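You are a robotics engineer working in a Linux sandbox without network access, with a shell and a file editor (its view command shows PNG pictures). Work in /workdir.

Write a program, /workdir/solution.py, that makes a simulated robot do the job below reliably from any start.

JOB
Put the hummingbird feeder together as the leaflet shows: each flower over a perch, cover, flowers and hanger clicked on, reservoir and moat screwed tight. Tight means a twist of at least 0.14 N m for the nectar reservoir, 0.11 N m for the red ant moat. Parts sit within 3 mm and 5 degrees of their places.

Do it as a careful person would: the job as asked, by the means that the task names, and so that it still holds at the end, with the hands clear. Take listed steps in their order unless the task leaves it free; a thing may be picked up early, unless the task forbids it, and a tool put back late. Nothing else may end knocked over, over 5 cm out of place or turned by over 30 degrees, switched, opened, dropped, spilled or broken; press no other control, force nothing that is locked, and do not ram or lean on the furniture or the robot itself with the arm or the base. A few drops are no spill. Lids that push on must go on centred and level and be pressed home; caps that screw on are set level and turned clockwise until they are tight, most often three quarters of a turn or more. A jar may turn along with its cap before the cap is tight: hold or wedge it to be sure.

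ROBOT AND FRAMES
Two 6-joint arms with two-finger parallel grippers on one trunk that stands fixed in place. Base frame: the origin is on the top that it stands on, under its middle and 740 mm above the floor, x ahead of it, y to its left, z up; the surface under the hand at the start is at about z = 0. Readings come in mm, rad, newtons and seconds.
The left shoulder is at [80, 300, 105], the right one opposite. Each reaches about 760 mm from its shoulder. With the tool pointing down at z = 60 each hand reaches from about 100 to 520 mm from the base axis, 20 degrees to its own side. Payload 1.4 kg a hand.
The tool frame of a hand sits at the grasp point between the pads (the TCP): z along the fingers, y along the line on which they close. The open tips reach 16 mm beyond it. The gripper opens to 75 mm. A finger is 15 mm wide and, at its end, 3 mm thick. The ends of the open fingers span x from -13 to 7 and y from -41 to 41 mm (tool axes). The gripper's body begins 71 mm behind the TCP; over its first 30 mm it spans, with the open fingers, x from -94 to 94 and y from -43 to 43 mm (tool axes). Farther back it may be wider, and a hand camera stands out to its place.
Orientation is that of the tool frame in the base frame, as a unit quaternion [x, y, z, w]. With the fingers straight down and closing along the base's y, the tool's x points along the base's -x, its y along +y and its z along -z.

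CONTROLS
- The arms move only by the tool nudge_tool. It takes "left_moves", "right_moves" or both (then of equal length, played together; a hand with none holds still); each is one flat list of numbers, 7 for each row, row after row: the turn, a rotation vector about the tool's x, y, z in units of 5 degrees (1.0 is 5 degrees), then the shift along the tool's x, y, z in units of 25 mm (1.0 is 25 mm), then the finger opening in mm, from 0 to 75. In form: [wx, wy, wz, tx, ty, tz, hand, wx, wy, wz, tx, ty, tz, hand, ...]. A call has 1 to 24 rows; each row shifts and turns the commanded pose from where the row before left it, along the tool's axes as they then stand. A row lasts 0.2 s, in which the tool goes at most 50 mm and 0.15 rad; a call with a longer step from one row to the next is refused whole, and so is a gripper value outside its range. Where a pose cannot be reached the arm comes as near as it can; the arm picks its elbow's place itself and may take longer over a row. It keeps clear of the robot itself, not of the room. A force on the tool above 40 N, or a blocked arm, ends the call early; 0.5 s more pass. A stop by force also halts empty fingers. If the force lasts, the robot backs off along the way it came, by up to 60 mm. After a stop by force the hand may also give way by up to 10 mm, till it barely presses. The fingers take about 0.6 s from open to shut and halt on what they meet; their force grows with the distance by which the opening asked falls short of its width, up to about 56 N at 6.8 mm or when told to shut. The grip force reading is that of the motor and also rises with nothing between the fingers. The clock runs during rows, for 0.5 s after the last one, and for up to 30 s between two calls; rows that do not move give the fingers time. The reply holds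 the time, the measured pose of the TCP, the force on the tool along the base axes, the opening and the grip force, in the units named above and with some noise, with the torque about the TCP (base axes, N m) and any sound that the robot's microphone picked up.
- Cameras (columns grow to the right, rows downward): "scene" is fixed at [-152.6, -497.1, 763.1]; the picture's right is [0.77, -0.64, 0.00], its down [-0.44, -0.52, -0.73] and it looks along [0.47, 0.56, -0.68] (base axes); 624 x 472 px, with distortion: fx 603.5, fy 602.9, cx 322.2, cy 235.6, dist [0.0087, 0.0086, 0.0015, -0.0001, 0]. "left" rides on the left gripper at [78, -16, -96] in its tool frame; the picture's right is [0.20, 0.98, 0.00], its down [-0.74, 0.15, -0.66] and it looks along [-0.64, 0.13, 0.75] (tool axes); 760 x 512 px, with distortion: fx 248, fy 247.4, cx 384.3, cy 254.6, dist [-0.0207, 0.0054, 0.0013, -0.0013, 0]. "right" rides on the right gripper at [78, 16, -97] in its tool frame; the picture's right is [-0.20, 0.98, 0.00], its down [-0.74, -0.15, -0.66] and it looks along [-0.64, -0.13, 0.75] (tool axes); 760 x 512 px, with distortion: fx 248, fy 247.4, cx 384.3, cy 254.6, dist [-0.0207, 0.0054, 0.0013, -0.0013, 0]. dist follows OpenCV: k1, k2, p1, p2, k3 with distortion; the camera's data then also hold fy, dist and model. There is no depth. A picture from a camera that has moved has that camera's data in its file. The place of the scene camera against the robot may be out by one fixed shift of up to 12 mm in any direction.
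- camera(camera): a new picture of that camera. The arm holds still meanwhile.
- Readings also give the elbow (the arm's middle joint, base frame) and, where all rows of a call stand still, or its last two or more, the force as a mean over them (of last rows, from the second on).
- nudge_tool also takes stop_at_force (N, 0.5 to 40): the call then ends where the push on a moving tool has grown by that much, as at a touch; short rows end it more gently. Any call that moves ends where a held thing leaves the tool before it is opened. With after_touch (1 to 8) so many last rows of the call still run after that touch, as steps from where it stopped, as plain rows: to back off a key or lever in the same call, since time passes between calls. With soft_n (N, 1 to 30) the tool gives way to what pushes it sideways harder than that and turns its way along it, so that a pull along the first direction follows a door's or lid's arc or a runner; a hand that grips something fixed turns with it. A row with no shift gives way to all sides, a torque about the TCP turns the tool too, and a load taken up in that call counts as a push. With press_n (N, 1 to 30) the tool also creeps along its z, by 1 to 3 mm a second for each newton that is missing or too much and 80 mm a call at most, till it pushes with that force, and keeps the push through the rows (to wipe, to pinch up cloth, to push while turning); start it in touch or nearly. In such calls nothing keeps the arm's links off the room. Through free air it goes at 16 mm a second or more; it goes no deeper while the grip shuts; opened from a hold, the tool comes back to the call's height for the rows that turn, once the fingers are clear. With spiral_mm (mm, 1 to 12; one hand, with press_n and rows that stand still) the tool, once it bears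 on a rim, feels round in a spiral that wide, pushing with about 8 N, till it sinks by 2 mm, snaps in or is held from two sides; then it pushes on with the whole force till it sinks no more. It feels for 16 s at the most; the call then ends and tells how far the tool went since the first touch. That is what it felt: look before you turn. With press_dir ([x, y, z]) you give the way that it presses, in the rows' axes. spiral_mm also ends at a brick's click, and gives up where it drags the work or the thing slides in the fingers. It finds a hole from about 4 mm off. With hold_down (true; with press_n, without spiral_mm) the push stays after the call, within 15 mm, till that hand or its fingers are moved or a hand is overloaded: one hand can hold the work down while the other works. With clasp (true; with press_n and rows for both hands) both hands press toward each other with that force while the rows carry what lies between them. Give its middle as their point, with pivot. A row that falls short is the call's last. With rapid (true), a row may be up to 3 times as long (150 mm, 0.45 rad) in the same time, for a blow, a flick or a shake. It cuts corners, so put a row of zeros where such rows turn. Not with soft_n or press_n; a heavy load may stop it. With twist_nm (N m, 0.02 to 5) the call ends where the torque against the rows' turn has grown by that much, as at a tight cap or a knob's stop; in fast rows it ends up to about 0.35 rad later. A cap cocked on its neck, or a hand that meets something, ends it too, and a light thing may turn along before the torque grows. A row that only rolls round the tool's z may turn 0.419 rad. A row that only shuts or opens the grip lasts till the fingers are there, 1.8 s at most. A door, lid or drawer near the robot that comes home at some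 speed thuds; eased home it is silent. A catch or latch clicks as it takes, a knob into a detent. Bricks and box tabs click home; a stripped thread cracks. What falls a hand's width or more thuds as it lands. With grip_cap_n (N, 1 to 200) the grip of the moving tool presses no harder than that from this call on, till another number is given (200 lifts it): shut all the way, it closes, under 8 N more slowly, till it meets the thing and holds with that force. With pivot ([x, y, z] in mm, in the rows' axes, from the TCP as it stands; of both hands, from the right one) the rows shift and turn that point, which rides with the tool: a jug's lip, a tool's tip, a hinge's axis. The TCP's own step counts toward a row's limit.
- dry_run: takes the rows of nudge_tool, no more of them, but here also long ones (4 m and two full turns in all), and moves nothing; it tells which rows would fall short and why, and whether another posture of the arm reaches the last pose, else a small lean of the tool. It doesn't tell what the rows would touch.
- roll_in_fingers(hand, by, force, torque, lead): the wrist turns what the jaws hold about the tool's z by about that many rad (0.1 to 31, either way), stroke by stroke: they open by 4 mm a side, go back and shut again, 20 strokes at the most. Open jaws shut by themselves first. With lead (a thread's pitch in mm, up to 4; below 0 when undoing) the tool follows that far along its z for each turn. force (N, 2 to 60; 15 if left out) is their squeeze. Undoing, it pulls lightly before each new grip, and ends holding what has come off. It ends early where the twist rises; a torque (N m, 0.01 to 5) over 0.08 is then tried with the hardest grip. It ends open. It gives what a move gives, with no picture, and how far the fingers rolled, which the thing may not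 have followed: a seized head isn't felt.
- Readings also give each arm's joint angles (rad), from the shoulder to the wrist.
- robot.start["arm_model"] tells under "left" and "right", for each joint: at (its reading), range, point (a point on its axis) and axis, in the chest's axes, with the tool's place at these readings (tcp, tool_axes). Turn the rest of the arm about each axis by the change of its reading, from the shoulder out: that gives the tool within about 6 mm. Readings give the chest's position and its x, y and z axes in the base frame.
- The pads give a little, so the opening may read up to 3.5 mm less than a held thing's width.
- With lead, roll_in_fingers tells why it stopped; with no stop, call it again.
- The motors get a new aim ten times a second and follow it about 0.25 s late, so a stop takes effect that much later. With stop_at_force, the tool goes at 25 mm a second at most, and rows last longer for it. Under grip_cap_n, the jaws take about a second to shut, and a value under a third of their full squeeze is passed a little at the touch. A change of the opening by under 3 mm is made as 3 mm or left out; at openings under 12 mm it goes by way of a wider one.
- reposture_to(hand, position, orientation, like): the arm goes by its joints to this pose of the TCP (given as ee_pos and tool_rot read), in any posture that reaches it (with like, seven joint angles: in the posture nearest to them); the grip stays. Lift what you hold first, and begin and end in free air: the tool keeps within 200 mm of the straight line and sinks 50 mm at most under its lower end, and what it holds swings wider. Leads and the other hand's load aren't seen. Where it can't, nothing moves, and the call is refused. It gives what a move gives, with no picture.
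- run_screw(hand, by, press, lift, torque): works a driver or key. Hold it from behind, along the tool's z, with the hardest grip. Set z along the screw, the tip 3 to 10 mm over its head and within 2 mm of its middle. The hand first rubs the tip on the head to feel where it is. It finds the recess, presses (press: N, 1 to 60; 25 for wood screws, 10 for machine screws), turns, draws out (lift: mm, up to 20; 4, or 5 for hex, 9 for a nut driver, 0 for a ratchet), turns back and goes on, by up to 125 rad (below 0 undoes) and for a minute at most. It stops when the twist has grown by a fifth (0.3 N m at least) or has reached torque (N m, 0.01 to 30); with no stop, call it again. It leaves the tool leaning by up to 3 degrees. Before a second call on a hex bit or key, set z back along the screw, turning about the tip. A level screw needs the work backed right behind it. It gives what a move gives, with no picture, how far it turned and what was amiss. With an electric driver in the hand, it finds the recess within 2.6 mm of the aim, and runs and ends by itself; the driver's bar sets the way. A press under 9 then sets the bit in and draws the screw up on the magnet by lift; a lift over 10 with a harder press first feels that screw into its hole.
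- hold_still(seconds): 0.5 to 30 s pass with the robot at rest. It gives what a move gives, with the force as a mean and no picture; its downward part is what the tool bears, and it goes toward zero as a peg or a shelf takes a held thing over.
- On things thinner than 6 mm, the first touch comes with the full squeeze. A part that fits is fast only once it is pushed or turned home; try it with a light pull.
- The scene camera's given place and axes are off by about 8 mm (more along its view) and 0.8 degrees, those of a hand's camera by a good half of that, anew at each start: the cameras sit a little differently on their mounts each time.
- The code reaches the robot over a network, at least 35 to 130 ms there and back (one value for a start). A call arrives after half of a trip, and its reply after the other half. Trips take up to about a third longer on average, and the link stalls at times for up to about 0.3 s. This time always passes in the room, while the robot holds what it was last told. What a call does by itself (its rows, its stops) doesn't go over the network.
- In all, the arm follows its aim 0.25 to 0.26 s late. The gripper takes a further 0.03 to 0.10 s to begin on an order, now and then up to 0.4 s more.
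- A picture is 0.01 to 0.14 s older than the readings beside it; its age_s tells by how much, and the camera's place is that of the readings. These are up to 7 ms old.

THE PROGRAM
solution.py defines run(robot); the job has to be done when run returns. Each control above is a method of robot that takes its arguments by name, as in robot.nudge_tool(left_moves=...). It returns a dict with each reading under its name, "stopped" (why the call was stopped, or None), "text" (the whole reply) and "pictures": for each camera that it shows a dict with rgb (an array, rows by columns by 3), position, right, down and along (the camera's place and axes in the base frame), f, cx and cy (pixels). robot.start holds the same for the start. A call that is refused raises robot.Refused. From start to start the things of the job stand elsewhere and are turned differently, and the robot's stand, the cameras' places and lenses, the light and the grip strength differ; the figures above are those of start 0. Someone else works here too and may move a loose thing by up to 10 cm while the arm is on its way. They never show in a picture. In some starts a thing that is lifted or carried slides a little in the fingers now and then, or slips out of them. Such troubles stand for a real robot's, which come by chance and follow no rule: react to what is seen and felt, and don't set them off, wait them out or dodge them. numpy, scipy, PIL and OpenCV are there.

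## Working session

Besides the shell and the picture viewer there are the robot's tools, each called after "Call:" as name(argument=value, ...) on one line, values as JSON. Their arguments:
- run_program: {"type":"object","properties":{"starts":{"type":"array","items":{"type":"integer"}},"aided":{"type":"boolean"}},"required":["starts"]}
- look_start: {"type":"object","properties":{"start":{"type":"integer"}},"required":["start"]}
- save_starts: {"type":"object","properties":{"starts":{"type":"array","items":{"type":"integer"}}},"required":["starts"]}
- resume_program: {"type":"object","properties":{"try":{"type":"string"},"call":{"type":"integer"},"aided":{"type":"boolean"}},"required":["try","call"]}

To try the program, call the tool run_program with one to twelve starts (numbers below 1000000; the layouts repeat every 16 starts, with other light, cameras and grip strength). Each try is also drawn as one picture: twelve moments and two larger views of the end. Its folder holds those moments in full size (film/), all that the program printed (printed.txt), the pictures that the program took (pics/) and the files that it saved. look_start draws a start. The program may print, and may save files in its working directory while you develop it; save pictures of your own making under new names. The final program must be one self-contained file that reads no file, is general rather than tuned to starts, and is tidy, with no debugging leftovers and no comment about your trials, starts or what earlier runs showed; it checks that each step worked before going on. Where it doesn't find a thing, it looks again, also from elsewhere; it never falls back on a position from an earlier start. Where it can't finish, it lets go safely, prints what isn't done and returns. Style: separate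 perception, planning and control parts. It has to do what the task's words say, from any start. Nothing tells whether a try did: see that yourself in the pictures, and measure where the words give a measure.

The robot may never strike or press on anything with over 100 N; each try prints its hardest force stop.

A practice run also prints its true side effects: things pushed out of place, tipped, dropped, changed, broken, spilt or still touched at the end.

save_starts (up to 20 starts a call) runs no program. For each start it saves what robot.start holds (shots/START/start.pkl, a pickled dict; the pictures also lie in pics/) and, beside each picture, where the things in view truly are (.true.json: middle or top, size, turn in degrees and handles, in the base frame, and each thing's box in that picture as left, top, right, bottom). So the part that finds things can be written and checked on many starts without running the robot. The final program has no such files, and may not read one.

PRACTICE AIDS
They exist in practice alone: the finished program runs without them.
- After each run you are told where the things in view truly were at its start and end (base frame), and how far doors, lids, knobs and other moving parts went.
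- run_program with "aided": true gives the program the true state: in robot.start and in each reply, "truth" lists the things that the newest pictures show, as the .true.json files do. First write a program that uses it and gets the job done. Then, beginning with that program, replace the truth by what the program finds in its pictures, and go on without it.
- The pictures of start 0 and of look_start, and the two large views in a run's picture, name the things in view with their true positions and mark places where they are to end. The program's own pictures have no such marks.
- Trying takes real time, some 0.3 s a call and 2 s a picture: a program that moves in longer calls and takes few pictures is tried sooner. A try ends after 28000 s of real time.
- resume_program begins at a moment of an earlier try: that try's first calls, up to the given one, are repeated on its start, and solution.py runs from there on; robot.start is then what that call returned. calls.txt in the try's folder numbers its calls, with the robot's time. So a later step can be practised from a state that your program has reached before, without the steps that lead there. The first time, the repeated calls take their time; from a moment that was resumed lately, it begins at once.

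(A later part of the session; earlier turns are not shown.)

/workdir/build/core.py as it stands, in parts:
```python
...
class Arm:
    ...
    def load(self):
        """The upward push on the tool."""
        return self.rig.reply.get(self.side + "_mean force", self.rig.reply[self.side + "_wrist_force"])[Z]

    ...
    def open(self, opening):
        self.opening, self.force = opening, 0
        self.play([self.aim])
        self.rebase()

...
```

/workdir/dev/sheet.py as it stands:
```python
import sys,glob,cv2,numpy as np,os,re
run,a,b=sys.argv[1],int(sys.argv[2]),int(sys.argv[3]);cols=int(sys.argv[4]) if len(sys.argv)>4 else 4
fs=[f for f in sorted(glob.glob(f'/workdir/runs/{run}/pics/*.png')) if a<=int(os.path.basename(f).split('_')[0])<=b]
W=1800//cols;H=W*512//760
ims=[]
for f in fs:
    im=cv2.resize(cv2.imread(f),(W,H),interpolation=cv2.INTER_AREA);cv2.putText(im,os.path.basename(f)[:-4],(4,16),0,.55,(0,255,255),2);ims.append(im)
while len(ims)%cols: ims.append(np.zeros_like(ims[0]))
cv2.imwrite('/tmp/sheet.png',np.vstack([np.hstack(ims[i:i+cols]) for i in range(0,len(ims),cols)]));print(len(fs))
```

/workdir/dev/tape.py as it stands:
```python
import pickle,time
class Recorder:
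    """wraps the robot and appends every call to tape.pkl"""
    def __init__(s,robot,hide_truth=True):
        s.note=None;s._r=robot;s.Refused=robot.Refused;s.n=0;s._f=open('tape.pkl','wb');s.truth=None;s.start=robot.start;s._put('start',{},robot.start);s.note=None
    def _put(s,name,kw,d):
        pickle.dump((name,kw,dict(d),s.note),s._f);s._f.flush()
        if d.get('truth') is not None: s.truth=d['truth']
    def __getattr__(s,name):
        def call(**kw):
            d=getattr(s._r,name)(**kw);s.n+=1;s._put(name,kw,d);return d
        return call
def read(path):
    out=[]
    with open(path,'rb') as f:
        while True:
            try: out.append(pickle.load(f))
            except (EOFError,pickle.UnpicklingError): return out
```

View /tmp/sheet.png

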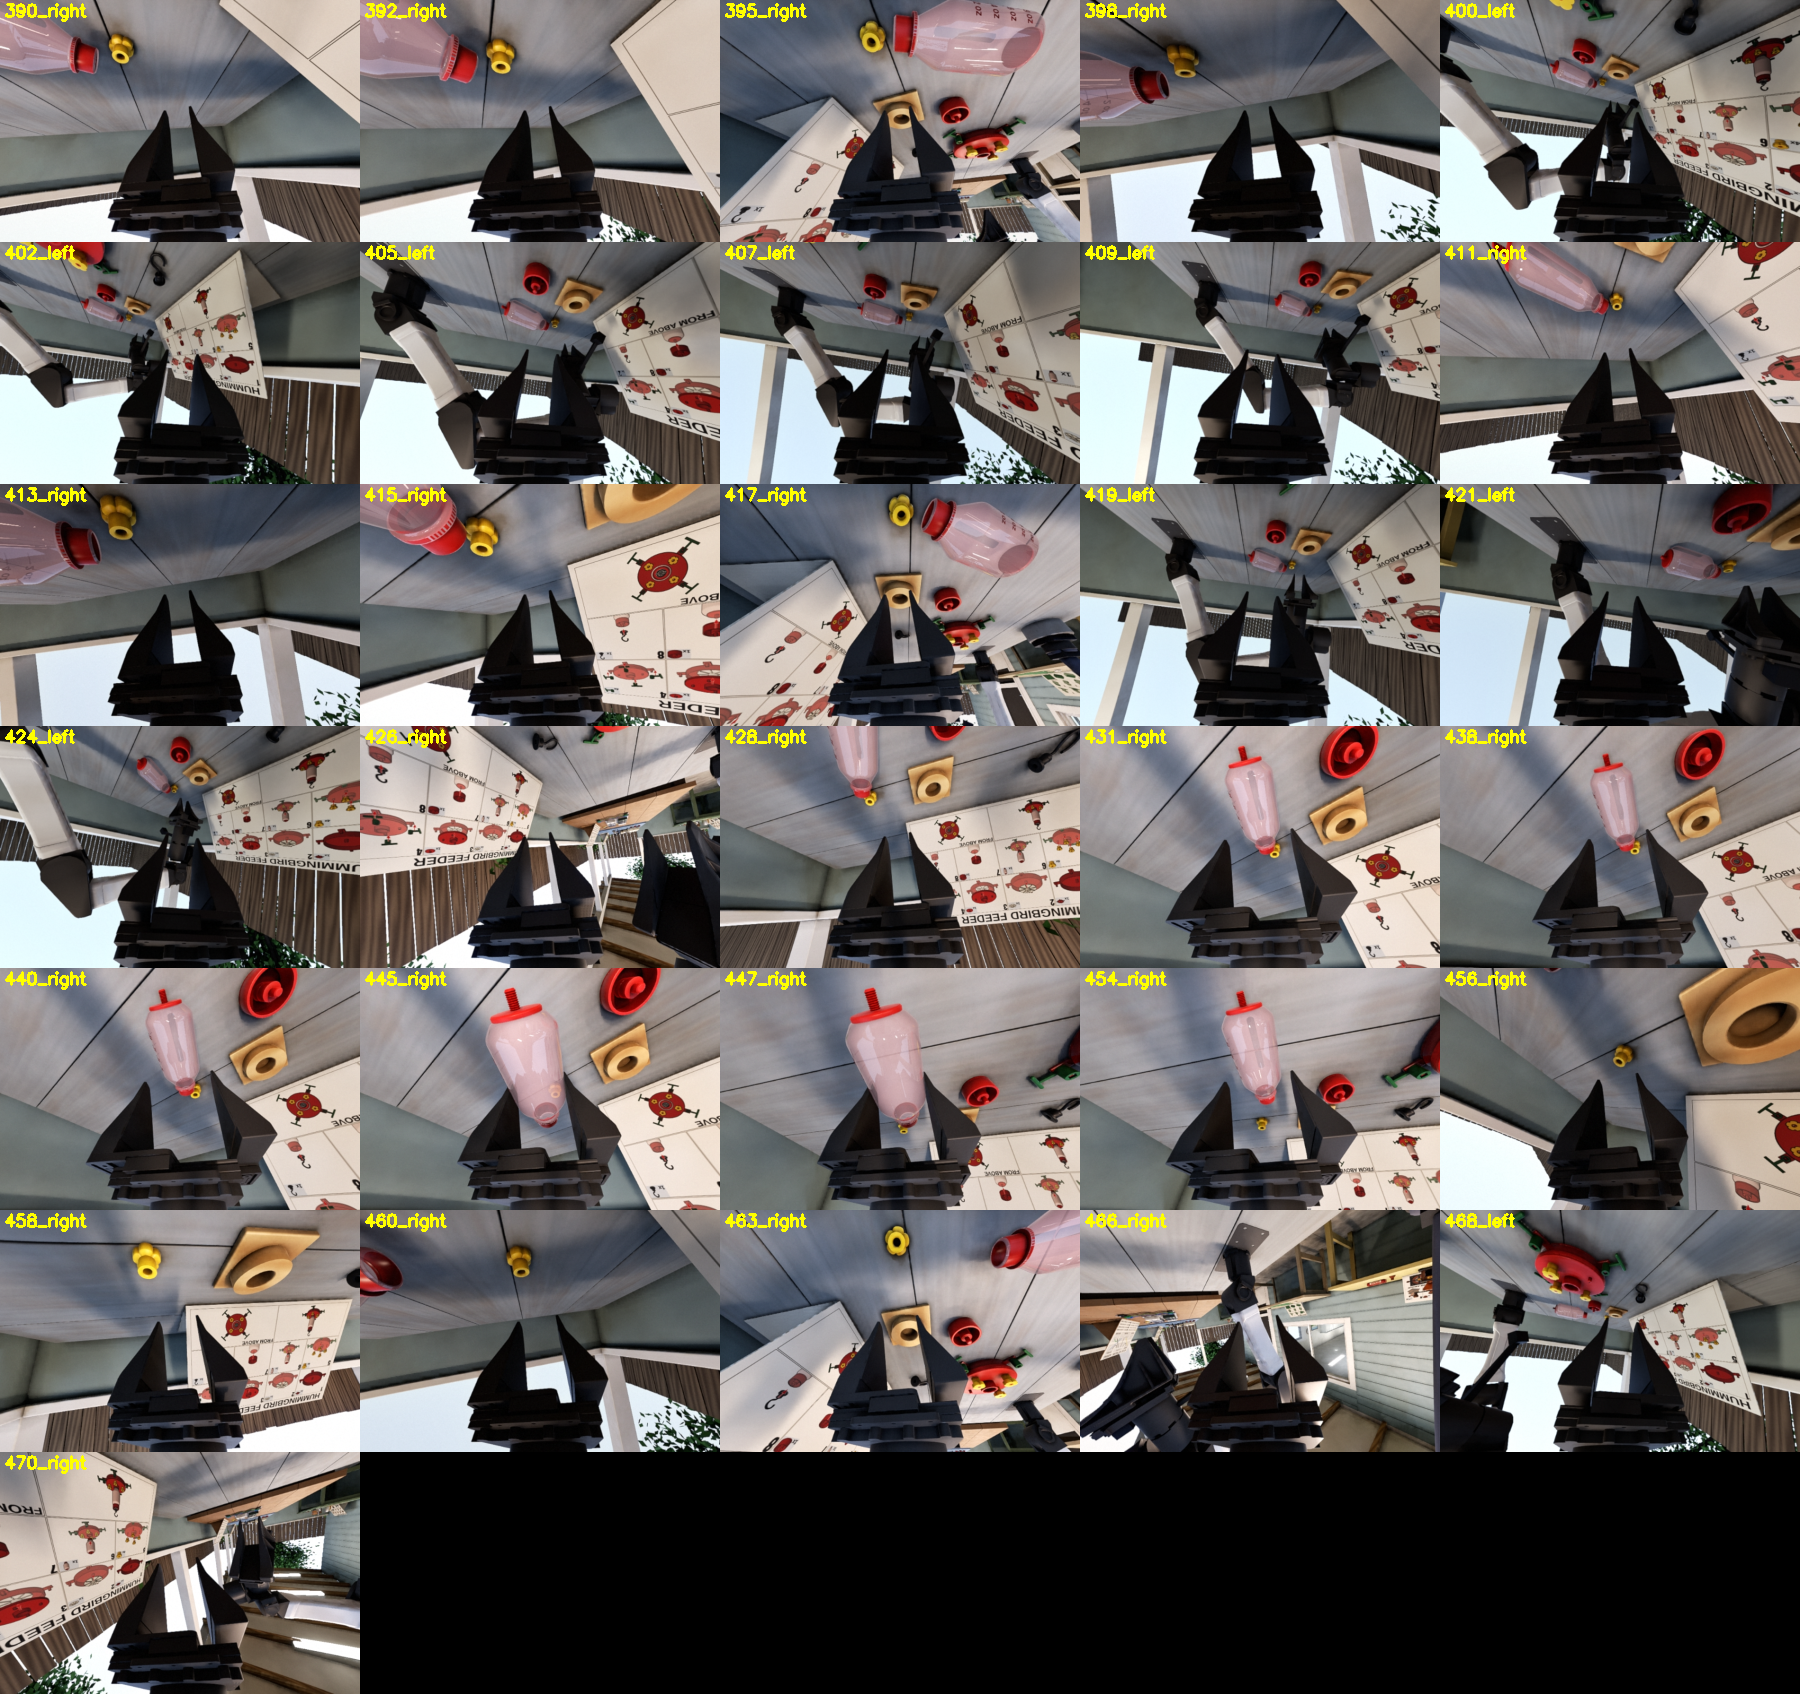

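```bash
cd /workdir; cat src/20_shapes.py src/65_grasps.py
```

```text
# ======================================================================================
# Models: the parts and the other things on the table
# ======================================================================================

QUARTER = np.pi / 2
PEG_RADIUS, SPIGOT_RADIUS = 84.0, 48.8


@dataclass(frozen=True, eq=False)
class Kind:
    """A kind of thing. Its z axis points up in the finished feeder, from its foot."""
    name: str
    count: int
    shape: Shape
    colours: tuple  # from the foot up, changing at the heights in `bands`
    period: float   # the turn about z that leaves it looking the same; 0 if it is round
    tilts: tuple    # turns about x at which it rests on a table, the usual one first
    bands: tuple = ()
    toppled: tuple = ()  # further tilts at which it may come to lie after a fall

    def colour_at(self, points):
        return np.array(self.colours)[np.searchsorted(self.bands, points[:, Z])]

    @lru_cache(maxsize=None)
    def rests(self, fallen=False):
        """Its poses on the table, with its middle over the origin."""
        poses = [spin(tilt * DEG, X) @ shift(-self.shape.middle) for tilt in self.tilts + self.toppled * fallen]
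        return [raised(pose, -apply(pose, self.shape.vertices)[:, Z].min()) for pose in poses]

    def period_at(self, rest):
        """The turn about the vertical that leaves it looking the same in that resting pose."""
        return self.period if abs(rest[Z, Z]) > 0.999 else 2 * np.pi


def fourfold(*pieces):
    return [placed(spin(k * QUARTER), piece) for k in range(4) for piece in pieces]


def basin_shape():
    return Shape([lathe([(67.5, 0), (67.6, 25.5), (64, 25.5), (63.8, 4)], 64), lathe([(5, 4), (5, 19.2)], 16)]
                 + fourfold(box((65, 92.5), (-8.7, 8.7), (0, 3.5)),
                            box((PEG_RADIUS - 3.4, PEG_RADIUS + 3.4), (-3.4, 3.4), (3.5, 20.2))))


def baffle_shape():
    return Shape([lathe([(38.2, 0), (38.2, 1.7), (11, 1.7), (11, 17.3), (5.3, 17.3), (5.3, 1)], 40)])


def cover_shape():
    spigot = lathe([(3.7, 10.6), (3.7, 20.4), (3, 21.6), (1.7, 21.6), (1.7, 21.7)], 12)
    return Shape([lathe([(70.7, 0), (71.4, 10.6), (18.9, 10.6), (18.9, 28.7), (14.2, 28.7), (14.2, 1)], 64)]
                 + fourfold(placed(shift([SPIGOT_RADIUS]), spigot)))


def perch_shape():
    wall = circle(24)
    hole = 3.7 * wall / abs(wall).max(1)[:, None]
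    bar = lathe([(1.4, -21.4), (2.45, -20.3), (2.8, -18.8), (2.8, 18.8), (2.45, 20.3), (1.4, 21.4)], 12)
    return Shape([loft([level(7.95 * wall, 0), level(7.95 * wall, 19), level(hole, 19), level(hole, 1)]),
                  placed(raised(spin(QUARTER, Y), 3.6), lathe([(3, 6), (3, 31.7)], 12)),
                  placed(shift([31.7, 0, 3.1]) @ spin(QUARTER, X), bar)], grain=1)


def flower_shape():
    return Shape([lathe([(8.9, 0), (8.9, 14.3), (13.45, 14.3), (13.65, 21.8), (3.8, 21.8), (3.8, 21.9)], 24)], grain=1)


def reservoir_shape():
    return Shape([lathe([(13.85, 0), (13.85, 17), (18, 17.5), (18.2, 21.5), (28.85, 45.9), (28.85, 121.2),
                         (24.5, 127.7), (18.8, 132.9), (18.8, 134.5), (3.5, 134.7), (3.5, 147.9)], 32)])


def moat_shape():
    return Shape([lathe([(24.5, 0), (24.6, 26.1), (21.4, 26.1), (21.4, 4.4), (9.2, 4.4), (9.2, 28), (3.85, 28),
                         (3.85, 39.1)], 32)])


def hanger_shape():
    arc = np.linspace(-0.72, 3.57, 18)
    hook = np.vstack([[0, 19], [0, 25.7], [0.8, 28.5], np.c_[13.9 * np.cos(arc), 45.9 + 13.9 * np.sin(arc)]])
    return Shape([lathe([(14.6, 0), (14.6, 2.9), (8.55, 2.9), (8.55, 18.2), (6.75, 19.9)], 24), wire(hook, 2.25)],
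                 grain=1)


def leaflet_shape():
    return Shape([placed(spin(LEAFLET_LEAN, Y), box((0, 3), (-210, 210), (1.5, LEAFLET_LENGTH))),
                  box((4, 193), (-210, 210), (0, 2))], grain=6)


LEAFLET_LEAN, LEAFLET_LENGTH = 30 * DEG, 306
RED, PINK, YELLOW, GREEN, WHITE, BLACK, TAN, CREAM = range(8)

BASIN = Kind("basin", 1, basin_shape(), (RED,), QUARTER, (0,))
BAFFLE = Kind("baffle", 1, baffle_shape(), (WHITE,), 0, (0,))
COVER = Kind("cover", 1, cover_shape(), (RED,), QUARTER, (0,))
PERCH = Kind("perch", 4, perch_shape(), (GREEN,), 2 * np.pi, (0,))
FLOWER = Kind("flower", 4, flower_shape(), (YELLOW,), 0, (0,), toppled=(72.5,))
RESERVOIR = Kind("reservoir", 1, reservoir_shape(), (RED, PINK, RED), 0, (90,), bands=(18.5, 132.5))
MOAT = Kind("moat", 1, moat_shape(), (RED,), 0, (0,))
HANGER = Kind("hanger", 1, hanger_shape(), (BLACK,), 2 * np.pi, (101, -101))
BLOCK = Kind("drying block", 1, Shape([box((-40, 40), (-40, 40), (0, 6.9)),
                                       lathe([(30, 6.9), (30, 26), (14.8, 26), (14.8, 6.9)], 32)]),
             (TAN,), QUARTER, (0,))
LEAFLET = Kind("leaflet", 1, leaflet_shape(), (CREAM,), 2 * np.pi, (0,))

PARTS = (BASIN, BAFFLE, COVER, PERCH, FLOWER, RESERVOIR, MOAT, HANGER)
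SMALL_THINGS = PARTS + (BLOCK,)
# ======================================================================================
# Planning: grasps, regrasps and the work spot
# ======================================================================================

BEARINGS = np.arange(24) * 15 * DEG
FEEDER_RADIUS = 122


@dataclass(frozen=True, eq=False)
class Grip:
    """A way to hold a part: by a round stretch of it, from any bearing and at various pitches."""
    kind: Kind
    height: float        # where on the part's axis the pads close
    point: tuple         # the same point in the tool frame
    width: float
    opening: float
    force: float
    pitches: tuple       # degrees between the tool and the part's axis
    rolls: tuple = (0,)  # degrees about the tool's z
    cost: float = 0
    slant: float = 0     # how far the hand draws back for each millimetre that it lifts
    lean: float = 0      # for a stretch that is round about another axis: degrees between the two

    @cached_property
    def grasps(self):
        """Tool poses in the part's frame, by bearing and attitude."""
        pitch, roll = lattice(self.pitches, self.rolls).T * DEG
        return (raised(spin(self.lean * DEG, X), self.height) @ tool_down(BEARINGS[:, None], pitch) @ spin(roll)
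                @ shift(-np.array(self.point)))

    @lru_cache(maxsize=None)
    def penalties(self, side):
        """The cost of each grasp; infinite if the hand would touch the part elsewhere, or miss it."""
        def gaps(opening):
            hand = hand_spheres(side, round(opening))
            points = apply(self.grasps.reshape(-1, 4, 4), hand[:, :3])
            return self.kind.shape.gaps(points, hand[:, 3], 3).min(1).reshape(self.grasps.shape[:2])
        usable = (np.minimum(gaps(self.opening), gaps(self.width + 7)) > 1.2) & (gaps(self.width) < 0.5)
        return np.where(usable, self.cost, np.inf)

    def lifted(self, tools, lift):
        return raised(shift(-self.slant * lift * tools[..., :3, Z] * [1, 1, 0]) @ tools, lift)


def with_makeshifts(usual, *changes):
    """The usual grip on a part, and variants of it for a part that lies awkwardly."""
    return (usual, *[replace(usual, **{"cost": 1, **change}) for change in changes])


FROM_ABOVE = (-30, -20, -10, 0, 10, 20, 28, 36, 43, 49)
FROM_BEYOND = dict(pitches=(-37, -33, -28, -23), point=(0, 0, 11))  # for a part that lies close to the arm's base
GRIPS = {grips[0].kind: grips for grips in (
    with_makeshifts(Grip(BASIN, 15.2, (0, 0, 8), 10, 32, 45, FROM_ABOVE)),
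    with_makeshifts(Grip(BAFFLE, 13.5, (0, 0, 8), 21, 40, 35, FROM_ABOVE)),
    with_makeshifts(Grip(COVER, 23, (0, 0, 8), 37.6, 58, 45, FROM_ABOVE)),
    with_makeshifts(Grip(PERCH, 13, (0, 0, 8), 15.6, 32, 30, FROM_ABOVE), dict(FROM_BEYOND, height=15)),
    with_makeshifts(Grip(FLOWER, 18, (0, 0, 8), 26.7, 42, 40, FROM_ABOVE), FROM_BEYOND),
    with_makeshifts(Grip(RESERVOIR, 92, (0, 0, 1), 58, 75, 25, (50, 58, 66, 74, 82, 90, 105, 120, 135)),
                    dict(pitches=(-60, -75, -90, -105, -120)),
                    dict(pitches=(-90, 66, 90, 120), height=62, point=(0, 0, 5)),
                    dict(pitches=(-90, 66, 90, 120), height=110, point=(0, 0, 5)),
                    dict(pitches=(-115, -90, 90, 115, 140), height=6.5, point=(1, 0, 11), width=27.7, opening=48,
                         force=50, cost=3)),
    with_makeshifts(Grip(MOAT, 13, (0, 0, 7), 49, 68, 25, FROM_ABOVE)),
    with_makeshifts(Grip(HANGER, 14.2, (0, 0, 11), 16.8, 34, 25, (60, 68, 76, 84, 92)),
                    dict(pitches=(104, 116), point=(3, 0, 13)),
                    dict(pitches=(-56, -68, -80), height=13.5, point=(-6, 0, 11)),
                    dict(pitches=(-130, -115, -100, -85, 100, 115, 130, 140, 150), height=1.5, point=(-2, 0, 10),
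                         width=29, opening=46, cost=1.5),
                    dict(pitches=(90,), rolls=(-90, 90), height=31, point=(0, 0, 14.5), width=62, opening=75,
                         cost=2.5)))}


def far_grip(kind, height, cost=2, **changes):
    """A grip with the fingertips and a hand that is nearly flat."""
    usual = dict(point=(4.5, 0, 14), pitches=(50, 53, 56, 59, 62, 65), rolls=(-34, -18, 0, 18, 34), slant=0.7)
    return replace(GRIPS[kind][0], height=height, cost=cost, **{**usual, **changes})


# Further grips for a part that lies far away, or has toppled.
FAR_GRIPS = (
    far_grip(BAFFLE, 14.5), far_grip(COVER, 25.5), far_grip(PERCH, 16),
    far_grip(FLOWER, 18, 1, point=(3, 0, 12), rolls=(0,)), far_grip(FLOWER, 18.5),
    far_grip(FLOWER, 19.5, 3, point=(5.5, 0, 17.5)),
    far_grip(MOAT, 20, 1, point=(3, 0, 12), rolls=(0,)), far_grip(MOAT, 35, width=7.7, opening=24),
    far_grip(RESERVOIR, 75, point=(0, 0, 8), pitches=(25, 35, 45, 135, 145, 155), rolls=(-30, 0, 30)),
    *[far_grip(HANGER, 45.9, 3, point=(3, 13.9 * side, 14), width=4.5, opening=17, lean=lean, rolls=(0,),
               pitches=(20, 28, 36, 43, 50, 56)) for side in (-1, 1) for lean in (-90, 90)])
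# The grips for screwing or pressing a part that stands on the feeder.
TOP_GRIPS = {grip.kind: grip for grip in (
    *[GRIPS[kind][0] for kind in (BAFFLE, COVER, PERCH, FLOWER)],
    Grip(RESERVOIR, 108, (0, 0, 2), 58, 75, 22, (5, 10, 15, 20, 25, 30)),
    Grip(MOAT, 14, (0, 0, 6), 49, 75, 22, (20, 24, 28, 32, 36, 42)),
    Grip(HANGER, 16, (0, 0, 10), 16.8, 38, 35, (20, 24, 28, 32, 36, 42)))}


def equivalents(pose, period):
    """The pose with all the turns about its own z that look the same."""
    return pose[..., None, :, :] @ spin(BEARINGS[::max(1, round(period / BEARINGS[1]))])


def nearest_equivalent(pose, like, period):
    turn = heading(inverse(pose) @ like)
    return pose @ spin(np.round(turn / period) * period if period else turn)


def resting(kind, pose):
    """The pose, moved up or down until the part touches the table."""
    return raised(pose, -apply(pose, kind.shape.vertices)[:, Z].min())


def is_loose(body):
    """Whether it is a part that lies about and may be put elsewhere."""
    return body.kind in PARTS and body.kind is not BASIN and not body.parent


def table_gaps(side, tools, opening):
    """By how much the hand at each pose stays above the table, beyond a margin."""
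    hand = hand_spheres(side, round(opening))
    return (tools[..., Z, :] @ np.c_[hand[:, :3], np.ones(len(hand))].T - 1.12 * hand[:, 3] - 1.4).min(-1)


def off_table(side, tools, opening):
    """The tool poses, raised by a few millimetres where the hand would touch the table."""
    return raised(tools, (0.01 - table_gaps(side, tools, opening)).clip(0, 7))


class Bench:
    """Rates tool poses for one arm; lower is better, and infinite is impossible."""
    BLOCKED = 7

    def __init__(self, world, side, body, fixed=()):
        self.room = Room(world, side, without=[body, *world.carried_by(body)], other_parked=True)
        self.loose = np.array([is_loose(thing) and thing not in fixed for thing in self.room.things], bool)

    def costs(self, tools, grip, lift, allowed=True, collisions=True):
        """Cost of having the open hand at each pose and `lift` above it."""
        result, opening = np.full(tools.shape[:-2], np.inf), grip.opening
        usable = allowed & (tools[..., Z, Z] < 0.1)
        usable[usable] = table_gaps(self.room.side, tools[usable], opening) > 0
        q, spare = self.room.reach(np.stack([tools[usable], grip.lifted(tools[usable], lift)]))
        reached = spare.min(0) > 0
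        usable[usable], q, spare = reached, q[:, reached], spare.min(0)[reached]
        tilts = np.arccos(-tools[usable][:, Z, Z].clip(-1, 1))
        costs = 0.8 * ramp(-spare, -0.3, 0) ** 2 + 0.6 * tilts ** 2 + 2 * tools[usable][:, Z, Y] ** 2
        costs += 0.5 * ramp(-q[0, :, ELBOW], -1, -0.6)
        if collisions and len(costs):
            low, high = (self.room.clearance(angles, opening) for angles in q)
            gaps, robot = np.minimum(low.things, high.things), np.minimum(low.robot, high.robot)
            blocked = np.where(self.loose, self.BLOCKED, np.inf)
            costs += np.where(gaps > 2, 1.2 * ramp(-gaps, -14, -2) ** 2, blocked).sum(1)
            costs += np.where(robot > 2, ramp(-robot, -25, -2) ** 2, np.inf) + high.overhang / 20
        result[usable] = costs
        return result

    def blockers(self, tool, grip, lift):
        q = self.room.reach(np.stack([tool, grip.lifted(tool, lift)]))[0]
        gaps = self.room.clearance(q, grip.opening).things.min(0)
        return [thing for thing, gap in zip(self.room.things, gaps) if gap <= 2]


def is_clear(world, side, body, tool, opening):
    """Whether the hand can be at a tool pose without touching anything but the part."""
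    room = Room(world, side, without=[body, *world.carried_by(body)], other_parked=True)
    q, spare = room.reach(tool[None])
    return spare[0] > -room.JOINT_MARGIN and room.clearance(q, opening).things.min(initial=ROOMY) > 0.3


def crowding(world, body, pose, margin):
    """The things on the table that would be too near to a part at that pose."""
    points = apply(pose, body.kind.shape.samples(5))
    return [thing for thing in world.bodies if thing is not body and not thing.parent and thing is not world.feeder
            and thing.kind.shape.gaps(apply(inverse(thing.world), points), 0, margin).min() < margin]


def free_table(world, body, keep_clear):
    """A function that tells how far places on the table are from all that a part has to keep clear of."""
    cell, origin = 5, np.array([-100, -700])
    places = lattice(np.arange(170), np.arange(281)) * cell + origin
    free = world.floor.beyond(places) < 15
    bases = [(arm.base.world[:3, 3], 105) for arm in world.arms.values()]
    for centre, radius in [(np.zeros(3), 125), *bases, *keep_clear]:
        free &= norm(places - centre[:2]) > radius - 15
    free = np.pad(free.reshape(170, 281)[1:-1, 1:-1], 1)

    def cells(points):
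        return tuple(np.moveaxis(np.round((points[..., :2] - origin) / cell).astype(int).clip(0, [169, 280]), -1, 0))
    for thing in world.bodies:
        if thing is not body and not isinstance(thing.parent, ArmModel):
            free[cells(apply(thing.world, thing.kind.shape.samples(4)))] = False
    distances = cell * cv2.distanceTransform(np.uint8(free), cv2.DIST_L2, 5)
    return lambda points: distances[cells(points)]


def free_poses(world, body, keep_clear, count):
    """Poses in which a part can be laid down, at up to so many spots that lie well apart."""
    kind, spots = body.kind, lattice(np.arange(90, 540, 20), np.arange(-560, 561, 20))
    rests = np.array([spin(yaw) @ rest for rest in kind.rests()
                      for yaw in np.arange(0, max(kind.period_at(rest), 1e-3), 30 * DEG)])
    outlines = apply(rests, kind.shape.samples(kind.shape.radius // 4))[..., :2]
    gaps = free_table(world, body, keep_clear)(spots[:, None, None] + outlines).min(2).clip(max=ROOMY)
    reaches = np.array([norm(spots - arm.base.world[:2, 3]) for arm in world.arms.values()])
    values = (np.where(gaps > 16, gaps / ROOMY, 0).mean(1) - ramp(reaches.min(0), 330, 520)
              - ramp(-reaches.min(0), -200, -120) - 0.5 * ramp(reaches.max(0), 450, 600))
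    values[gaps.max(1) <= 16], poses = -np.inf, []
    while len(poses) < count and np.isfinite(values.max()):
        best = values.argmax()
        poses.append(shift(spots[best]) @ rests[gaps[best] > 16])
        values[norm(spots - spots[best]) < 55] = -np.inf
    return np.concatenate(poses + [rests[:0]])


@dataclass
class Goals:
    """Where a part is to go."""
    poses: np.ndarray
    costs: np.ndarray = 0.0
    lift: float = 35               # the height from which it is lowered there
    steepness: float = np.pi       # the most that the tool may lean there
    keep_clear: tuple = ()         # circles (centre, radius) in which it is not put down on the way


@dataclass
class Move:
    """A tool pose at which to take a part or to let it go."""
    side: str
    tool: np.ndarray
    grip: Grip
    lift: float = 35
    cost: float = 0
    blockers: tuple = ()
    goal: int = None

    @property
    def hover(self):
        return self.grip.lifted(self.tool, self.lift)


class Router:
    """Finds the hands, grasps and stopovers on the table by which a part gets to one of its goals."""
    STOPOVER = 1.6

    def __init__(self, world, body, goals, fixed=()):
        self.world, self.body, self.goals, self.grips = world, body, goals, GRIPS[body.kind]
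        if not body.parent and (body.kind in world.fallen or not within_reach(body.middle, 520)):
            self.grips += tuple(grip for grip in FAR_GRIPS if grip.kind is body.kind)
        self.benches = {side: Bench(world, side, body, fixed) for side in SIDES}
        self.crowds = [crowding(world, body, pose, 8) for pose in goals.poses]
        self.goal_costs = goals.costs + np.array([
            sum(Bench.BLOCKED if is_loose(thing) and thing not in fixed else np.inf for thing in crowd)
            for crowd in self.crowds])
        self.checked = set()

    def grasp_costs(self, poses, lift, steepness=np.pi, collisions=True):
        """Costs by pose, hand, bearing and attitude, the attitudes of all grips in a row."""
        def costs(side, grip):
            tools, penalties = poses[:, None, None] @ grip.grasps, grip.penalties(side)
            allowed = (penalties < np.inf) & (tools[..., Z, Z] <= -np.cos(steepness))
            return self.benches[side].costs(tools, grip, lift, allowed, collisions) + penalties
        return np.stack([np.concatenate([costs(side, grip) for grip in self.grips], -1) for side in SIDES], 1)

    def pooled(self, costs):
        """Gives each grasp the least cost of those that hold the part in a way that looks the same."""
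        step = max(1, round(self.body.kind.period / BEARINGS[1]))
        turns = costs.reshape(*costs.shape[:-2], len(BEARINGS) // step, step, costs.shape[-1])
        return np.repeat(turns.min(-3, keepdims=True), turns.shape[-3], -3).reshape(costs.shape)

    @cached_property
    def finishing(self):
        """Costs by goal, hand, bearing and attitude of setting the part in its place."""
        costs = self.grasp_costs(self.goals.poses, self.goals.lift, self.goals.steepness)
        return self.pooled(costs) + self.goal_costs[:, None, None, None]

    @cached_property
    def stopovers(self):
        return free_poses(self.world, self.body, self.goals.keep_clear, 14)

    @cached_property
    def handling(self):
        """Costs of the grasps at the stopovers. Collisions are looked into only where it matters."""
        return self.pooled(self.grasp_costs(self.stopovers, Move.lift, collisions=False))

    def onward(self):
        """For each stopover, the cost of getting on from there."""
        holding = self.finishing.min(0)
        for _ in range(3):
            lying = (self.handling + holding).min((1, 2, 3)) + self.STOPOVER
            holding = np.minimum(holding, (self.handling + lying[:, None, None, None]).min(0))
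        return lying

    def best_stopover(self, arrival, limit):
        """The stopover with the least cost of arriving (a function) and getting on, if that is under a limit."""
        while limit > self.STOPOVER + 0.6 and len(self.stopovers):
            totals = arrival() + self.onward()
            best = totals.argmin()
            if totals[best] >= limit:
                break
            if best in self.checked:
                return best, totals[best]
            self.checked.add(best)
            self.handling[best] = self.pooled(self.grasp_costs(self.stopovers[best][None], Move.lift))[0]
        return None, limit

    def pick(self, shunned=()):
        """The move with which to take the part where it lies, or None. Shunned moves didn't work."""
        pose, sides, usual = self.body.world, list(SIDES), self.grips[0]
        grips = [grip for grip in self.grips for _ in grip.grasps[0]]
        tools = pose @ np.concatenate([grip.grasps for grip in self.grips], 1)
        tips = apply(pose, usual.height * UP)[Z] + usual.point[Z] - 16
        lift = np.clip(apply(pose, self.body.kind.shape.vertices)[:, Z].max() + 18 - tips, 32, 60)
        taking = self.grasp_costs(pose[None], lift)[0]
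        for move in shunned:
            differences = (tools - move.tool)[..., :3, :]
            similar = (norm(norm(differences[..., :3])) < 0.6) & (norm(differences[..., 3]) < 30)
            taking[sides.index(move.side)] += 1.5 * similar
        direct = taking + self.finishing
        stopover, cost = self.best_stopover(lambda: (taking + self.handling).min((1, 2, 3)), direct.min())
        if not np.isfinite(cost):
            return None
        totals = direct if stopover is None else (taking + self.handling[stopover])[None]
        _, hand, bearing, attitude = np.unravel_index(totals.argmin(), totals.shape)
        side, tool, grip = sides[hand], tools[bearing, attitude], grips[attitude]
        blockers = self.benches[side].blockers(tool, grip, lift)
        if stopover is None:
            blockers += self.finish(side, inverse(pose) @ tool, grip).blockers
        return Move(side, tool, grip, lift, cost, blockers)

    def holding(self, poses, side, grasp, grip):
        """Tool poses that hold the part at each of the poses, in all the turns that look the same."""
        return off_table(side, equivalents(poses, self.body.kind.period) @ grasp, grip.opening)

    def finish(self, side, grasp, grip):
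        """The best way to set the part on a goal with the grasp that it has."""
        bench, tools, lift = self.benches[side], self.holding(self.goals.poses, side, grasp, grip), self.goals.lift
        costs = bench.costs(tools, grip, lift, tools[..., Z, Z] <= -np.cos(self.goals.steepness + 4 * DEG))
        costs += self.goal_costs[:, None]
        best = np.unravel_index(costs.argmin(), costs.shape)
        blockers = bench.blockers(tools[best], grip, lift) + self.crowds[best[0]] if costs[best] < np.inf else []
        return Move(side, tools[best], grip, lift, costs[best], blockers, best[0])

    def place(self):
        """Where to bring the part that is in a hand: to a goal, or else to a stopover. None if nowhere."""
        side, grasp, grip = self.body.parent.side, inverse(self.body.pose), self.body.grip
        direct = self.finish(side, grasp, grip)
        if not direct.blockers and direct.cost < self.STOPOVER + 2:
            return direct
        tools = self.holding(self.stopovers, side, grasp, grip)
        costs = self.benches[side].costs(tools, grip, Move.lift)
        costs[costs > Bench.BLOCKED] = np.inf
        limit = np.inf if direct.blockers else direct.cost
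        stopover, cost = self.best_stopover(lambda: costs.min(1), limit)
        if stopover is None and limit < np.inf:
            return direct
        if not np.isfinite(costs).any():
            return None
        stopover = costs.min(1).argmin() if stopover is None else stopover
        return Move(side, tools[stopover, costs[stopover].argmin()], grip, cost=cost)


def top_grasp_costs(world, kind, poses, body=None):
    """Tool poses for screwing or pressing a part at poses on the feeder, and their costs, for each hand."""
    grip, result = TOP_GRIPS[kind], {}
    for side in SIDES:
        tools = poses[..., None, None, :, :] @ grip.grasps
        bench = Bench(world, side, body or world.of_kind(kind)[0], fixed=world.bodies)
        allowed = (grip.penalties(side) == 0) & (tools[..., Z, Z] < -np.cos(43 * DEG))
        result[side] = tools, bench.costs(tools, grip, 6, allowed)
    return result


def press_costs(world, kind, poses):
    """For each pose, the cost of the best grasp for pressing a part home there."""
    return np.min([costs.min((-2, -1)) for _, costs in top_grasp_costs(world, kind, poses).values()], 0)


def plan_press(world, body):
    """The hand and the tool pose with which to press a part home, or None."""
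    options = [(costs.min(), side, tools[np.unravel_index(costs.argmin(), costs.shape)])
               for side, (tools, costs) in top_grasp_costs(world, body.kind, body.world, body).items()]
    cost, side, tool = min(options, key=lambda option: option[0])
    return Move(side, tool, TOP_GRIPS[body.kind]) if np.isfinite(cost) else None


def plan_stroke(world, body):
    """The hand and the tool pose from which a part can be turned farthest clockwise (or None), and how far."""
    best, most = (None, 0), -np.inf
    for side, (tools, costs) in top_grasp_costs(world, body.kind, body.world, body).items():
        for first, pitch in np.argwhere(costs < 3):
            run = costs[(first - np.arange(10)) % len(BEARINGS), pitch]
            count = int(np.cumprod(run < 3).sum())
            value = count - 1 - 3 * run[:count].mean()
            if count > 2 and value > most:
                best, most = (Move(side, tools[first, pitch], TOP_GRIPS[body.kind]), (count - 1) * BEARINGS[1]), value
    return best


def choose_site(world, basin):
    """A pose for the basin where both arms work well and few things have to be put aside."""
    places = lattice(np.arange(225, 380, 5), np.arange(-130, 131, 5), [12])
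    costs = ((places[:, X] - 285) / 45) ** 2 + (places[:, Y] / 65) ** 2
    for body in world.bodies:
        if body.root is not basin:
            gaps = body.kind.shape.gaps(apply(inverse(body.world), places), 0, 200)
            if body.kind in PARTS:
                costs += 0.7 * ramp(-gaps, -110, -100) + 0.4 * ramp(-gaps, -145, -110)
            else:
                costs += (ramp(-gaps, -FEEDER_RADIUS - (60 if body.kind is LEAFLET else 35), -FEEDER_RADIUS) * 4) ** 2
    return shift(places[costs.argmin(), :2]) @ spin(QUARTER / 2)
```

```bash
cd /workdir; grep -l "slipped" runs/*/printed.txt | wc -l; ls -d runs/*/ | wc -l; for f in $(grep -l "SETBACK.*\(slipped\|left the\|leaves\)" runs/*/log.txt); do echo "== $f"; grep -B7 "SETBACK.*\(slipped\|left the\|leaves\)" $f | grep -v "LOOK" | cut -c1-150 | tail -14; done 2>/dev/null | head -150; sed -n 1,40p dev/data.py | cut -c1-250; python3 -c "
import json;print(json.load(open('shots/0/pics/000_scene.true.json'))['things'][4])"
```

```text
6
126
== runs/050_start9/log.txt
 653   1390   travel() -> True 1.5s
 654   1396      . r 21r F[-0.5  0.3  1.4] Tz0.00 w32.9 z60.5
 654   1396   travel() -> True 0.8s
 656   1398     . r 4r F[-1.2  1.4 -0.8] Tz0.00 w32.9 z59.4
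 657   1400     . r 7r F[-1.5 -0.3  0.2] Tz0.02 w32.9 z18.6
 658   1401     . r 3r F[ 0.7 -0.4 -0.1] Tz0.03 w17.3 z18.1 STOP stopped in row 2 (right hand): the held thing left the tool; the commanded pose is no
 658   1401   SETBACK stopped in row 2 (right hand): the held thing left the tool; the commanded pose is now the measured one
== runs/052_start23/log.txt
 671   1412   travel() -> True 0.9s
 673   1414     . l 4r F[ 1.3 -2.1  2.5] Tz0.00 w37.9 z262.1
 674   1416     . l 7r F[ 1.9 -2.3  2.5] Tz0.01 w37.9 z219.0
 675   1417     . l 3r F[ 0.6 -0.1  1. ] Tz-0.02 w37.9 z223.4
 676   1418     . l 3r F[ 0.6 -1.7  1.3] Tz0.04 w37.9 z218.9
 677   1419     . l 3r F[-0.1  0.   1.3] Tz0.01 w17.2 z219.5 STOP stopped in row 1 (left hand): the held thing left the tool; the commanded pose is no
 677   1419   SETBACK stopped in row 1 (left hand): the held thing left the tool; the commanded pose is now the measured one
== runs/054_start40/log.txt
  34     94   close() ->  0.0s
  35     96     . l 6r F[ 1.1 -0.3 -2. ] Tz0.01 w15.0 z53.6
  36     96  place() -> [left tilt0 at[136.  80.  20.] c0.0 b[] g0] 0.0s
  36     96  set_down(perch@[272.   0.  41.] [left tilt0 at[136.  80.  20.] c0.0 b[] g0])
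  37     99      . l 11r F[ 2.1 -1.7 -0.3] Tz-0.03 w0.0 z56.0 STOP stopped in row 11 (left hand): the held thing left the tool; the commanded pose is 
  37     99    SETBACK the perch slipped out of the fingers
--
 388    748   travel() -> True 0.0s
 390    751     . l 10r F[0.1 0.2 0.8] Tz0.03 w74.9 z35.5
 391    752     . l 3r F[-0.6  0.6  0.3] Tz0.01 w74.9 z33.0
 392    755     . l 3r F[-1.5  1.1  1. ] Tz0.02 w57.0 z32.8
 392    755  close() ->  0.0s
 393    757    . l 10r F[ 0.  -0.5  1. ] Tz0.04 w42.3 z80.0 STOP stopped in row 8 (left hand): the held thing left the tool; the commanded pose is now
 393    757  SETBACK the reservoir slipped out of the fingers
== runs/056_start51/log.txt
 601   1258      . l 20r F[ 0.5 -1.  -0.7] Tz-0.01 w35.0 z64.9
 601   1258   travel() -> True 1.0s
 603   1260     . l 7r F[-0.1 -0.1  2.3] Tz0.00 w35.0 z24.4
 604   1261     . l 3r F[-1.8  0.8  0.5] Tz-0.02 w35.0 z24.1
 605   1262     . l 3r F[ 1.1 -0.6 -0.8] Tz0.03 w35.0 z23.3
 606   1264     . l 3r F[-0.3 -0.3  0.2] Tz0.00 w18.7 z23.0 STOP stopped in row 3 (left hand): the held thing left the tool; the commanded pose is now
 606   1264   SETBACK stopped in row 3 (left hand): the held thing left the tool; the commanded pose is now the measured one
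== runs/056_start56/log.txt
  28     94    travel() -> True 0.0s
  30     96      . l 3r F[-2.6  1.4 -1.4] Tz0.06 w75.0 z90.2
  31     98      . l 9r F[ 0.2 -1.3  0.8] Tz0.03 w75.0 z30.3
  32    101      . l 3r F[ 0.6 -0.3  1.7] Tz0.05 w57.0 z29.2
  32    101   close() ->  0.0s
  33    103     . l 10r F[ 1.2 -2.   1.4] Tz-0.03 w40.8 z88.7 STOP stopped in row 10 (left hand): the held thing left the tool; the commanded pose is 
  33    103   SETBACK the reservoir slipped out of the fingers
== runs/056_start60/log.txt
  34    128     . r 3r F[-1.1 -1.4 -0.2] Tz-0.04 w9.2 z23.3
  34    128  close() ->  0.0s
  35    130    . r 7r F[ 1.6  0.2 -4. ] Tz0.03 w9.2 z57.1
  36    130 place() -> [right tilt0 at[315.  -4.  24.] c0.0 b[] g0] 0.0s
  36    130 set_down(basin@[ 426. -120.   46.] [right tilt0 at[315.  -4.  24.] c0.0 b[] g0])
  37    133     . r 9r F[0.9 0.3 1.2] Tz0.02 w0.0 z60.4 STOP stopped in row 6 (right hand): the held thing left the tool; the commanded pose is now th
  37    133   SETBACK the basin slipped out of the fingers
== runs/056_start63/log.txt
 639   1391      . r 16r F[ 0.9 -0.2  0.6] Tz0.00 w34.4 z62.2
 639   1391   travel() -> True 1.0s
 641   1392     . r 4r F[ 1.8  1.2 -0.2] Tz0.02 w34.4 z61.7
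 642   1394     . r 7r F[-0.5 -0.1  1.6] Tz-0.05 w34.4 z23.1
 643   1396     . r 3r F[-0.9 -0.3  0.6] Tz0.00 w34.4 z21.5
 644   1397     . r 3r F[-0.3  0.2  0.5] Tz0.02 w17.2 z21.5 STOP stopped in row 2 (right hand): the held thing left the tool; the commanded pose is no
 644   1397   SETBACK stopped in row 2 (right hand): the held thing left the tool; the commanded pose is now the measured one
== runs/057_start67/log.txt
  28    103      . r 16r F[-1.3 -1.7 -0.2] Tz-0.01 w32.3 z59.8
  28    103   travel() -> True 1.1s
  30    106     . r 7r F[-1.8 -0.1  0.5] Tz0.08 w32.3 z24.3
  31    107     . r 3r F[-1.6 -0.9  0.5] Tz0.05 w9.2 z24.2
  31    107  close() ->  0.0s
  32    109    . r 7r F[-0.4  0.   1.1] Tz-0.03 w0.0 z48.0 STOP stopped in row 5 (right hand): the held thing left the tool; the commanded pose is now
  32    109  SETBACK the basin slipped out of the fingers
== runs/057_start78/log.txt
 468    951     . r 3r F[ 0.9 -0.3  1.2] Tz0.00 w57.0 z25.5
 468    951  close() ->  0.0s
 469    954    . r 10r F[-1.2  0.6 -2.4] Tz-0.01 w57.0 z87.0
 470    954 place() -> [right tilt75 at[291.  -9. 130.] c1.1 b[] g0] 0.0s
 470    954 put_on(reservoir reservoir@[ 376. -430.   91.] [right tilt75 at[291.  -9. 130.] c1.1 b[] g0])
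 471    957     . r 21r F[-0.1  0.9  1.3] Tz-0.02 w37.1 z97.5 STOP stopped in row 9 (right hand): the held thing left the tool; the commanded pose is 
 471    957   SETBACK the reservoir slipped out of the fingers
import sys;sys.path[:0]=['/workdir/build','/workdir/dev']
from core import *
import pickle,json,glob,tape,time
from sheet import sheet
np.set_printoptions(suppress=True,precision=2,linewidth=170)
NAMES={'feeder basin':BASIN,'white baffle ring':BAFFLE,'green perch':PERCH,'feeder cover':COVER,'yellow flower port':FLOWER,'nectar reservoir':RESERVOIR,'red ant moat':MOAT,'hanger':HANGER,'drying block':BLOCK,'leaflet':LEAFLET}
def true_pose(t):
    k=NAMES[t['name']];a=t['yaw']*DEG+{BASIN:45,COVER:45,RESERVOIR:180,LEAFLET:90}.get(k,0)*DEG
    return k,shift(t['centre'][:2])@spin(a)@k.rests()[0]
def things(s): return json.load(open(f'/workdir/shots/{s%16}/pics/000_scene.true.json'))['things']
def start(s): return pickle.load(open(f'/workdir/shots/{s}/start.pkl','rb'))
def surveys(): return {int(f.split('start')[1].split('/')[0]):f for f in sorted(glob.glob('/workdir/runs/040*/tape.pkl'))}
def u8(rgb,g=1): return (255*(np.clip(rgb,0,255)/255)**g).astype(np.uint8)
{'name': 'green perch', 'centre': [349.0, -336.0, 10.0], 'size': [43.0, 44.0, 19.0], 'yaw': 141.0, 'tilt': 0, 'foot_top_z': [0.0, 19.0], 'box': [499, 408, 537, 438]}
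```

```bash
cd /workdir; mv dev/sheet.py dev/contact.py; grep -n "sheet(" dev/*.py | cut -c1-200 | head; ls dev dev/__pycache__; cat dev/post.py | cut -c1-260
```

```text
dev/ba.py:84:    sheet(ims,per,fn)
dev/fitfing.py:58:sheet(ims,2,'/tmp/s.png');pickle.dump((P,mounts),open('/tmp/fing.pkl','wb'))
dev/prof.py:44:    sheet(ims,4,'/tmp/s.png')
dev/replay.py:52:    if ims: sheet(ims,3,'/tmp/s.png')
dev/show.py:14:sheet(ims,min(4,len(ims)),'/tmp/s.png')
dev:
__pycache__
ba.py
base0.py
build.py
calib.py
contact.py
data.py
ed.py
eng.py
errm.py
exp_jitter.py
exp_spiral.py
final.py
fitfing.py
grasps16.py
harness.py
kin0.py
lg.sh
lib1.py
lib2.py
limit.json
mock.py
post.py
pp
prof.py
reach.py
replay.py
resume.json
shapes.py
show.py
sight.py
solution_harness.py
tape.py
twist.py
versions
yaw.py

dev/__pycache__:
eng.cpython-313.pyc
harness.cpython-313.pyc
lib1.cpython-313.pyc
lib2.cpython-313.pyc
tape.cpython-313.pyc
"""offline: replays a recorded try from a checkpoint with the current code's perception"""
import sys;sys.path[:0]=['/workdir/dev']
import harness as H
from harness import *
import tape
from sheet import sheet
def u8(rgb,g=1): return (255*(np.clip(rgb,0,255)/255)**g).astype(np.uint8)
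def rundir(t): return glob.glob(f'/workdir/runs/{t}*')[0] if '_' not in t or not os.path.isdir(f'/workdir/runs/{t}') else f'/workdir/runs/{t}'
@lru_cache(maxsize=2)
def calls(t): return {e[3]:e for e in tape.read(rundir(t)+'/tape.pkl')}
class Stop(BaseException): pass
class Player:
    class Refused(Exception): pass
    def __init__(s,t,n,end): s.c=calls(t);s.n=n;s.end=end;s.start=s.c[min(s.c)][2] if n==min(s.c) else dict(s.c[n][2],pictures={})
    def shut(s,kw): return [(k,kw[k][-1]==0) for k in kw if k.endswith('moves')]
    def __getattr__(s,name):
        def call(**kw):
            if s.n>=s.end or s.n+1 not in s.c: raise Stop
            if name=='camera':
                while s.c[s.n+1][0]!='camera':
                    s.n+=1;s.last=s.c[s.n][2]
                    for side,m in s.job.world.arms.items(): m.move_to(read_joints(side,s.last));m.width=s.last[side+'_grip_width']
                    if s.n>=s.end or s.n+1 not in s.c: raise Stop
                if s.c[s.n+1][1]!=kw: print('DIVERGED at',s.n);raise Stop
            elif s.c[s.n+1][0]!=name or (s.shut(kw)!=s.shut(s.c[s.n+1][1]) and 0):
                G['proxy'].n=s.n-1;return dict(s.last,heard=None)
            if name!='camera':
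                k=s.n+1
                while k in s.c and s.c[k][0]==name and s.shut(kw)!=s.shut(s.c[k][1]): k+=1
                if k not in s.c or s.c[k][0]!=name: G['proxy'].n=s.n-1;return dict(s.last,heard=None)
                s.n=k-1
            s.n+=1;G['proxy'].n=s.n-1;e=s.c[s.n]
            if name!='camera': s.last=e[2]
            return e[2]
        return call
_ins=[]
def play(t,end,hook=None,verbose=False,first=None):
    """runs the job on the tape from the last checkpoint before `first or end` up to call `end`"""
    cks={int(os.path.basename(f).split('_')[0]):f for f in glob.glob(rundir(t)+'/ck/*.pkl')}
    n=max(k for k in cks if k<=(end-1 if first is None else first))
    G['log']=sys.stdout if verbose else open(os.devnull,'w');G['hook']=hook
    if not _ins: instrument();_ins.append(1)
    pl=Player(t,n,end);px=G['proxy']=Proxy(pl,n,record=False);pl.last=calls(t)[max(k for k in calls(t) if k<=n and calls(t)[k][0]!='camera')][2]
    job=pl.job=load_job(cks[n],px) if n else Job(px);job.rig.reply=pl.last
    core.print=lambda *a:log('PRINT '+' '.join(map(str,a)))
    try: job.run()
    except Stop: pass
    return job
def pic(t,n): e=calls(t)[n];c=e[1]['camera'];return Picture(c,e[2]['pictures'][c])
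def truth(t,n): return calls(t)[n][2].get('truth')
def draw(w,pic,scale=1):
    v=w.view(pic);im=u8(cv2.resize(pic.rgb,None,fx=scale,fy=scale,interpolation=cv2.INTER_CUBIC),.75)
    for i,(sh,pose) in enumerate(v.solids[:-4]):
        o=trace(pic,v.solids,i);b=v.bodies[i] if i<len(v.bodies) else None
        col=(255,255,0) if b is None else (0,255,255) if b.seen else (0,0,255) if b.confirmed else (255,0,255)
        for u in pic.pixels(apply(pose,o.points)): cv2.circle(im,tuple((((u+.5)*scale-.5)*16).astype(int).tolist()),9,col,-1,cv2.LINE_AA,4)
    return im
def closeup(w,pic,b,n=480,reach=2,marks=True,pad=.6):
    v=w.view(pic);solids,kinds,i=v.solids,v.kinds,v.bodies.index(b)
    sh,P=solids[i];u=pic.pixels(apply(P,sh.vertices)).clip(0,pic.size);c=(u.min(0)+u.max(0))/2;h=(u.max(0)-u.min(0)).max()*pad+3;k=n/2/h
    im=u8(cv2.warpAffine(pic.rgb,np.array([[k,0,n/2-k*c[0]],[0,k,n/2-k*c[1]]]),(n,n),flags=cv2.INTER_CUBIC))
    o,con=visible_outline(v,solids,i,kinds)
    if len(o)>2 and marks:
        X_=apply(P,o.points);off,st=find_edges(pic,pic.pixels(X_),o.normals,con,reach);on=edge_equations(pic,P,o,con,reach)[2]
        for u,nn,f,s_,ok,out in zip(pic.pixels(X_),o.normals,off,st,on,con.any(1)):
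            a=tuple((((u-c)*k+n/2)*16).astype(int).tolist());e=tuple((((u+nn*f-c)*k+n/2)*16).astype(int).tolist())
            col=((0,255,0) if out else (0,200,255)) if ok else (255,0,0) if s_>2 else (0,0,255)
            cv2.circle(im,a,16,col,-1,cv2.LINE_AA,4);cv2.line(im,a,e,col,1,cv2.LINE_AA,4)
    return np.ascontiguousarray(im[::-1,::-1]) if pic.camera!='scene' else im
def before(t,n): return load_job(f'{rundir(t)}/ws/{n}.pkl',None)
def after(t,n): w=before(t,n);w.observe(pic(t,n));return w
def focus(w,kind,cam): return max(w.of_kind(kind),key=lambda b:(isinstance(b.parent,ArmModel),b.unsettled,b.seen,-norm(b.middle-w.cameras[cam].world[:3,3])))
def shots(t,ns,kind,n=400,raw=False,pad=.6,state=after):
    ims=[]
    for k in ns:
        w=state(t,k);p=pic(t,k);b=focus(w,kind,p.camera)
        for m in ([False,True] if raw else [True]):
            im=closeup(w,p,b,n,marks=m,pad=pad);cv2.putText(im,str(k),(4,16),0,.5,(255,255,0));ims.append(im)
    return ims
```

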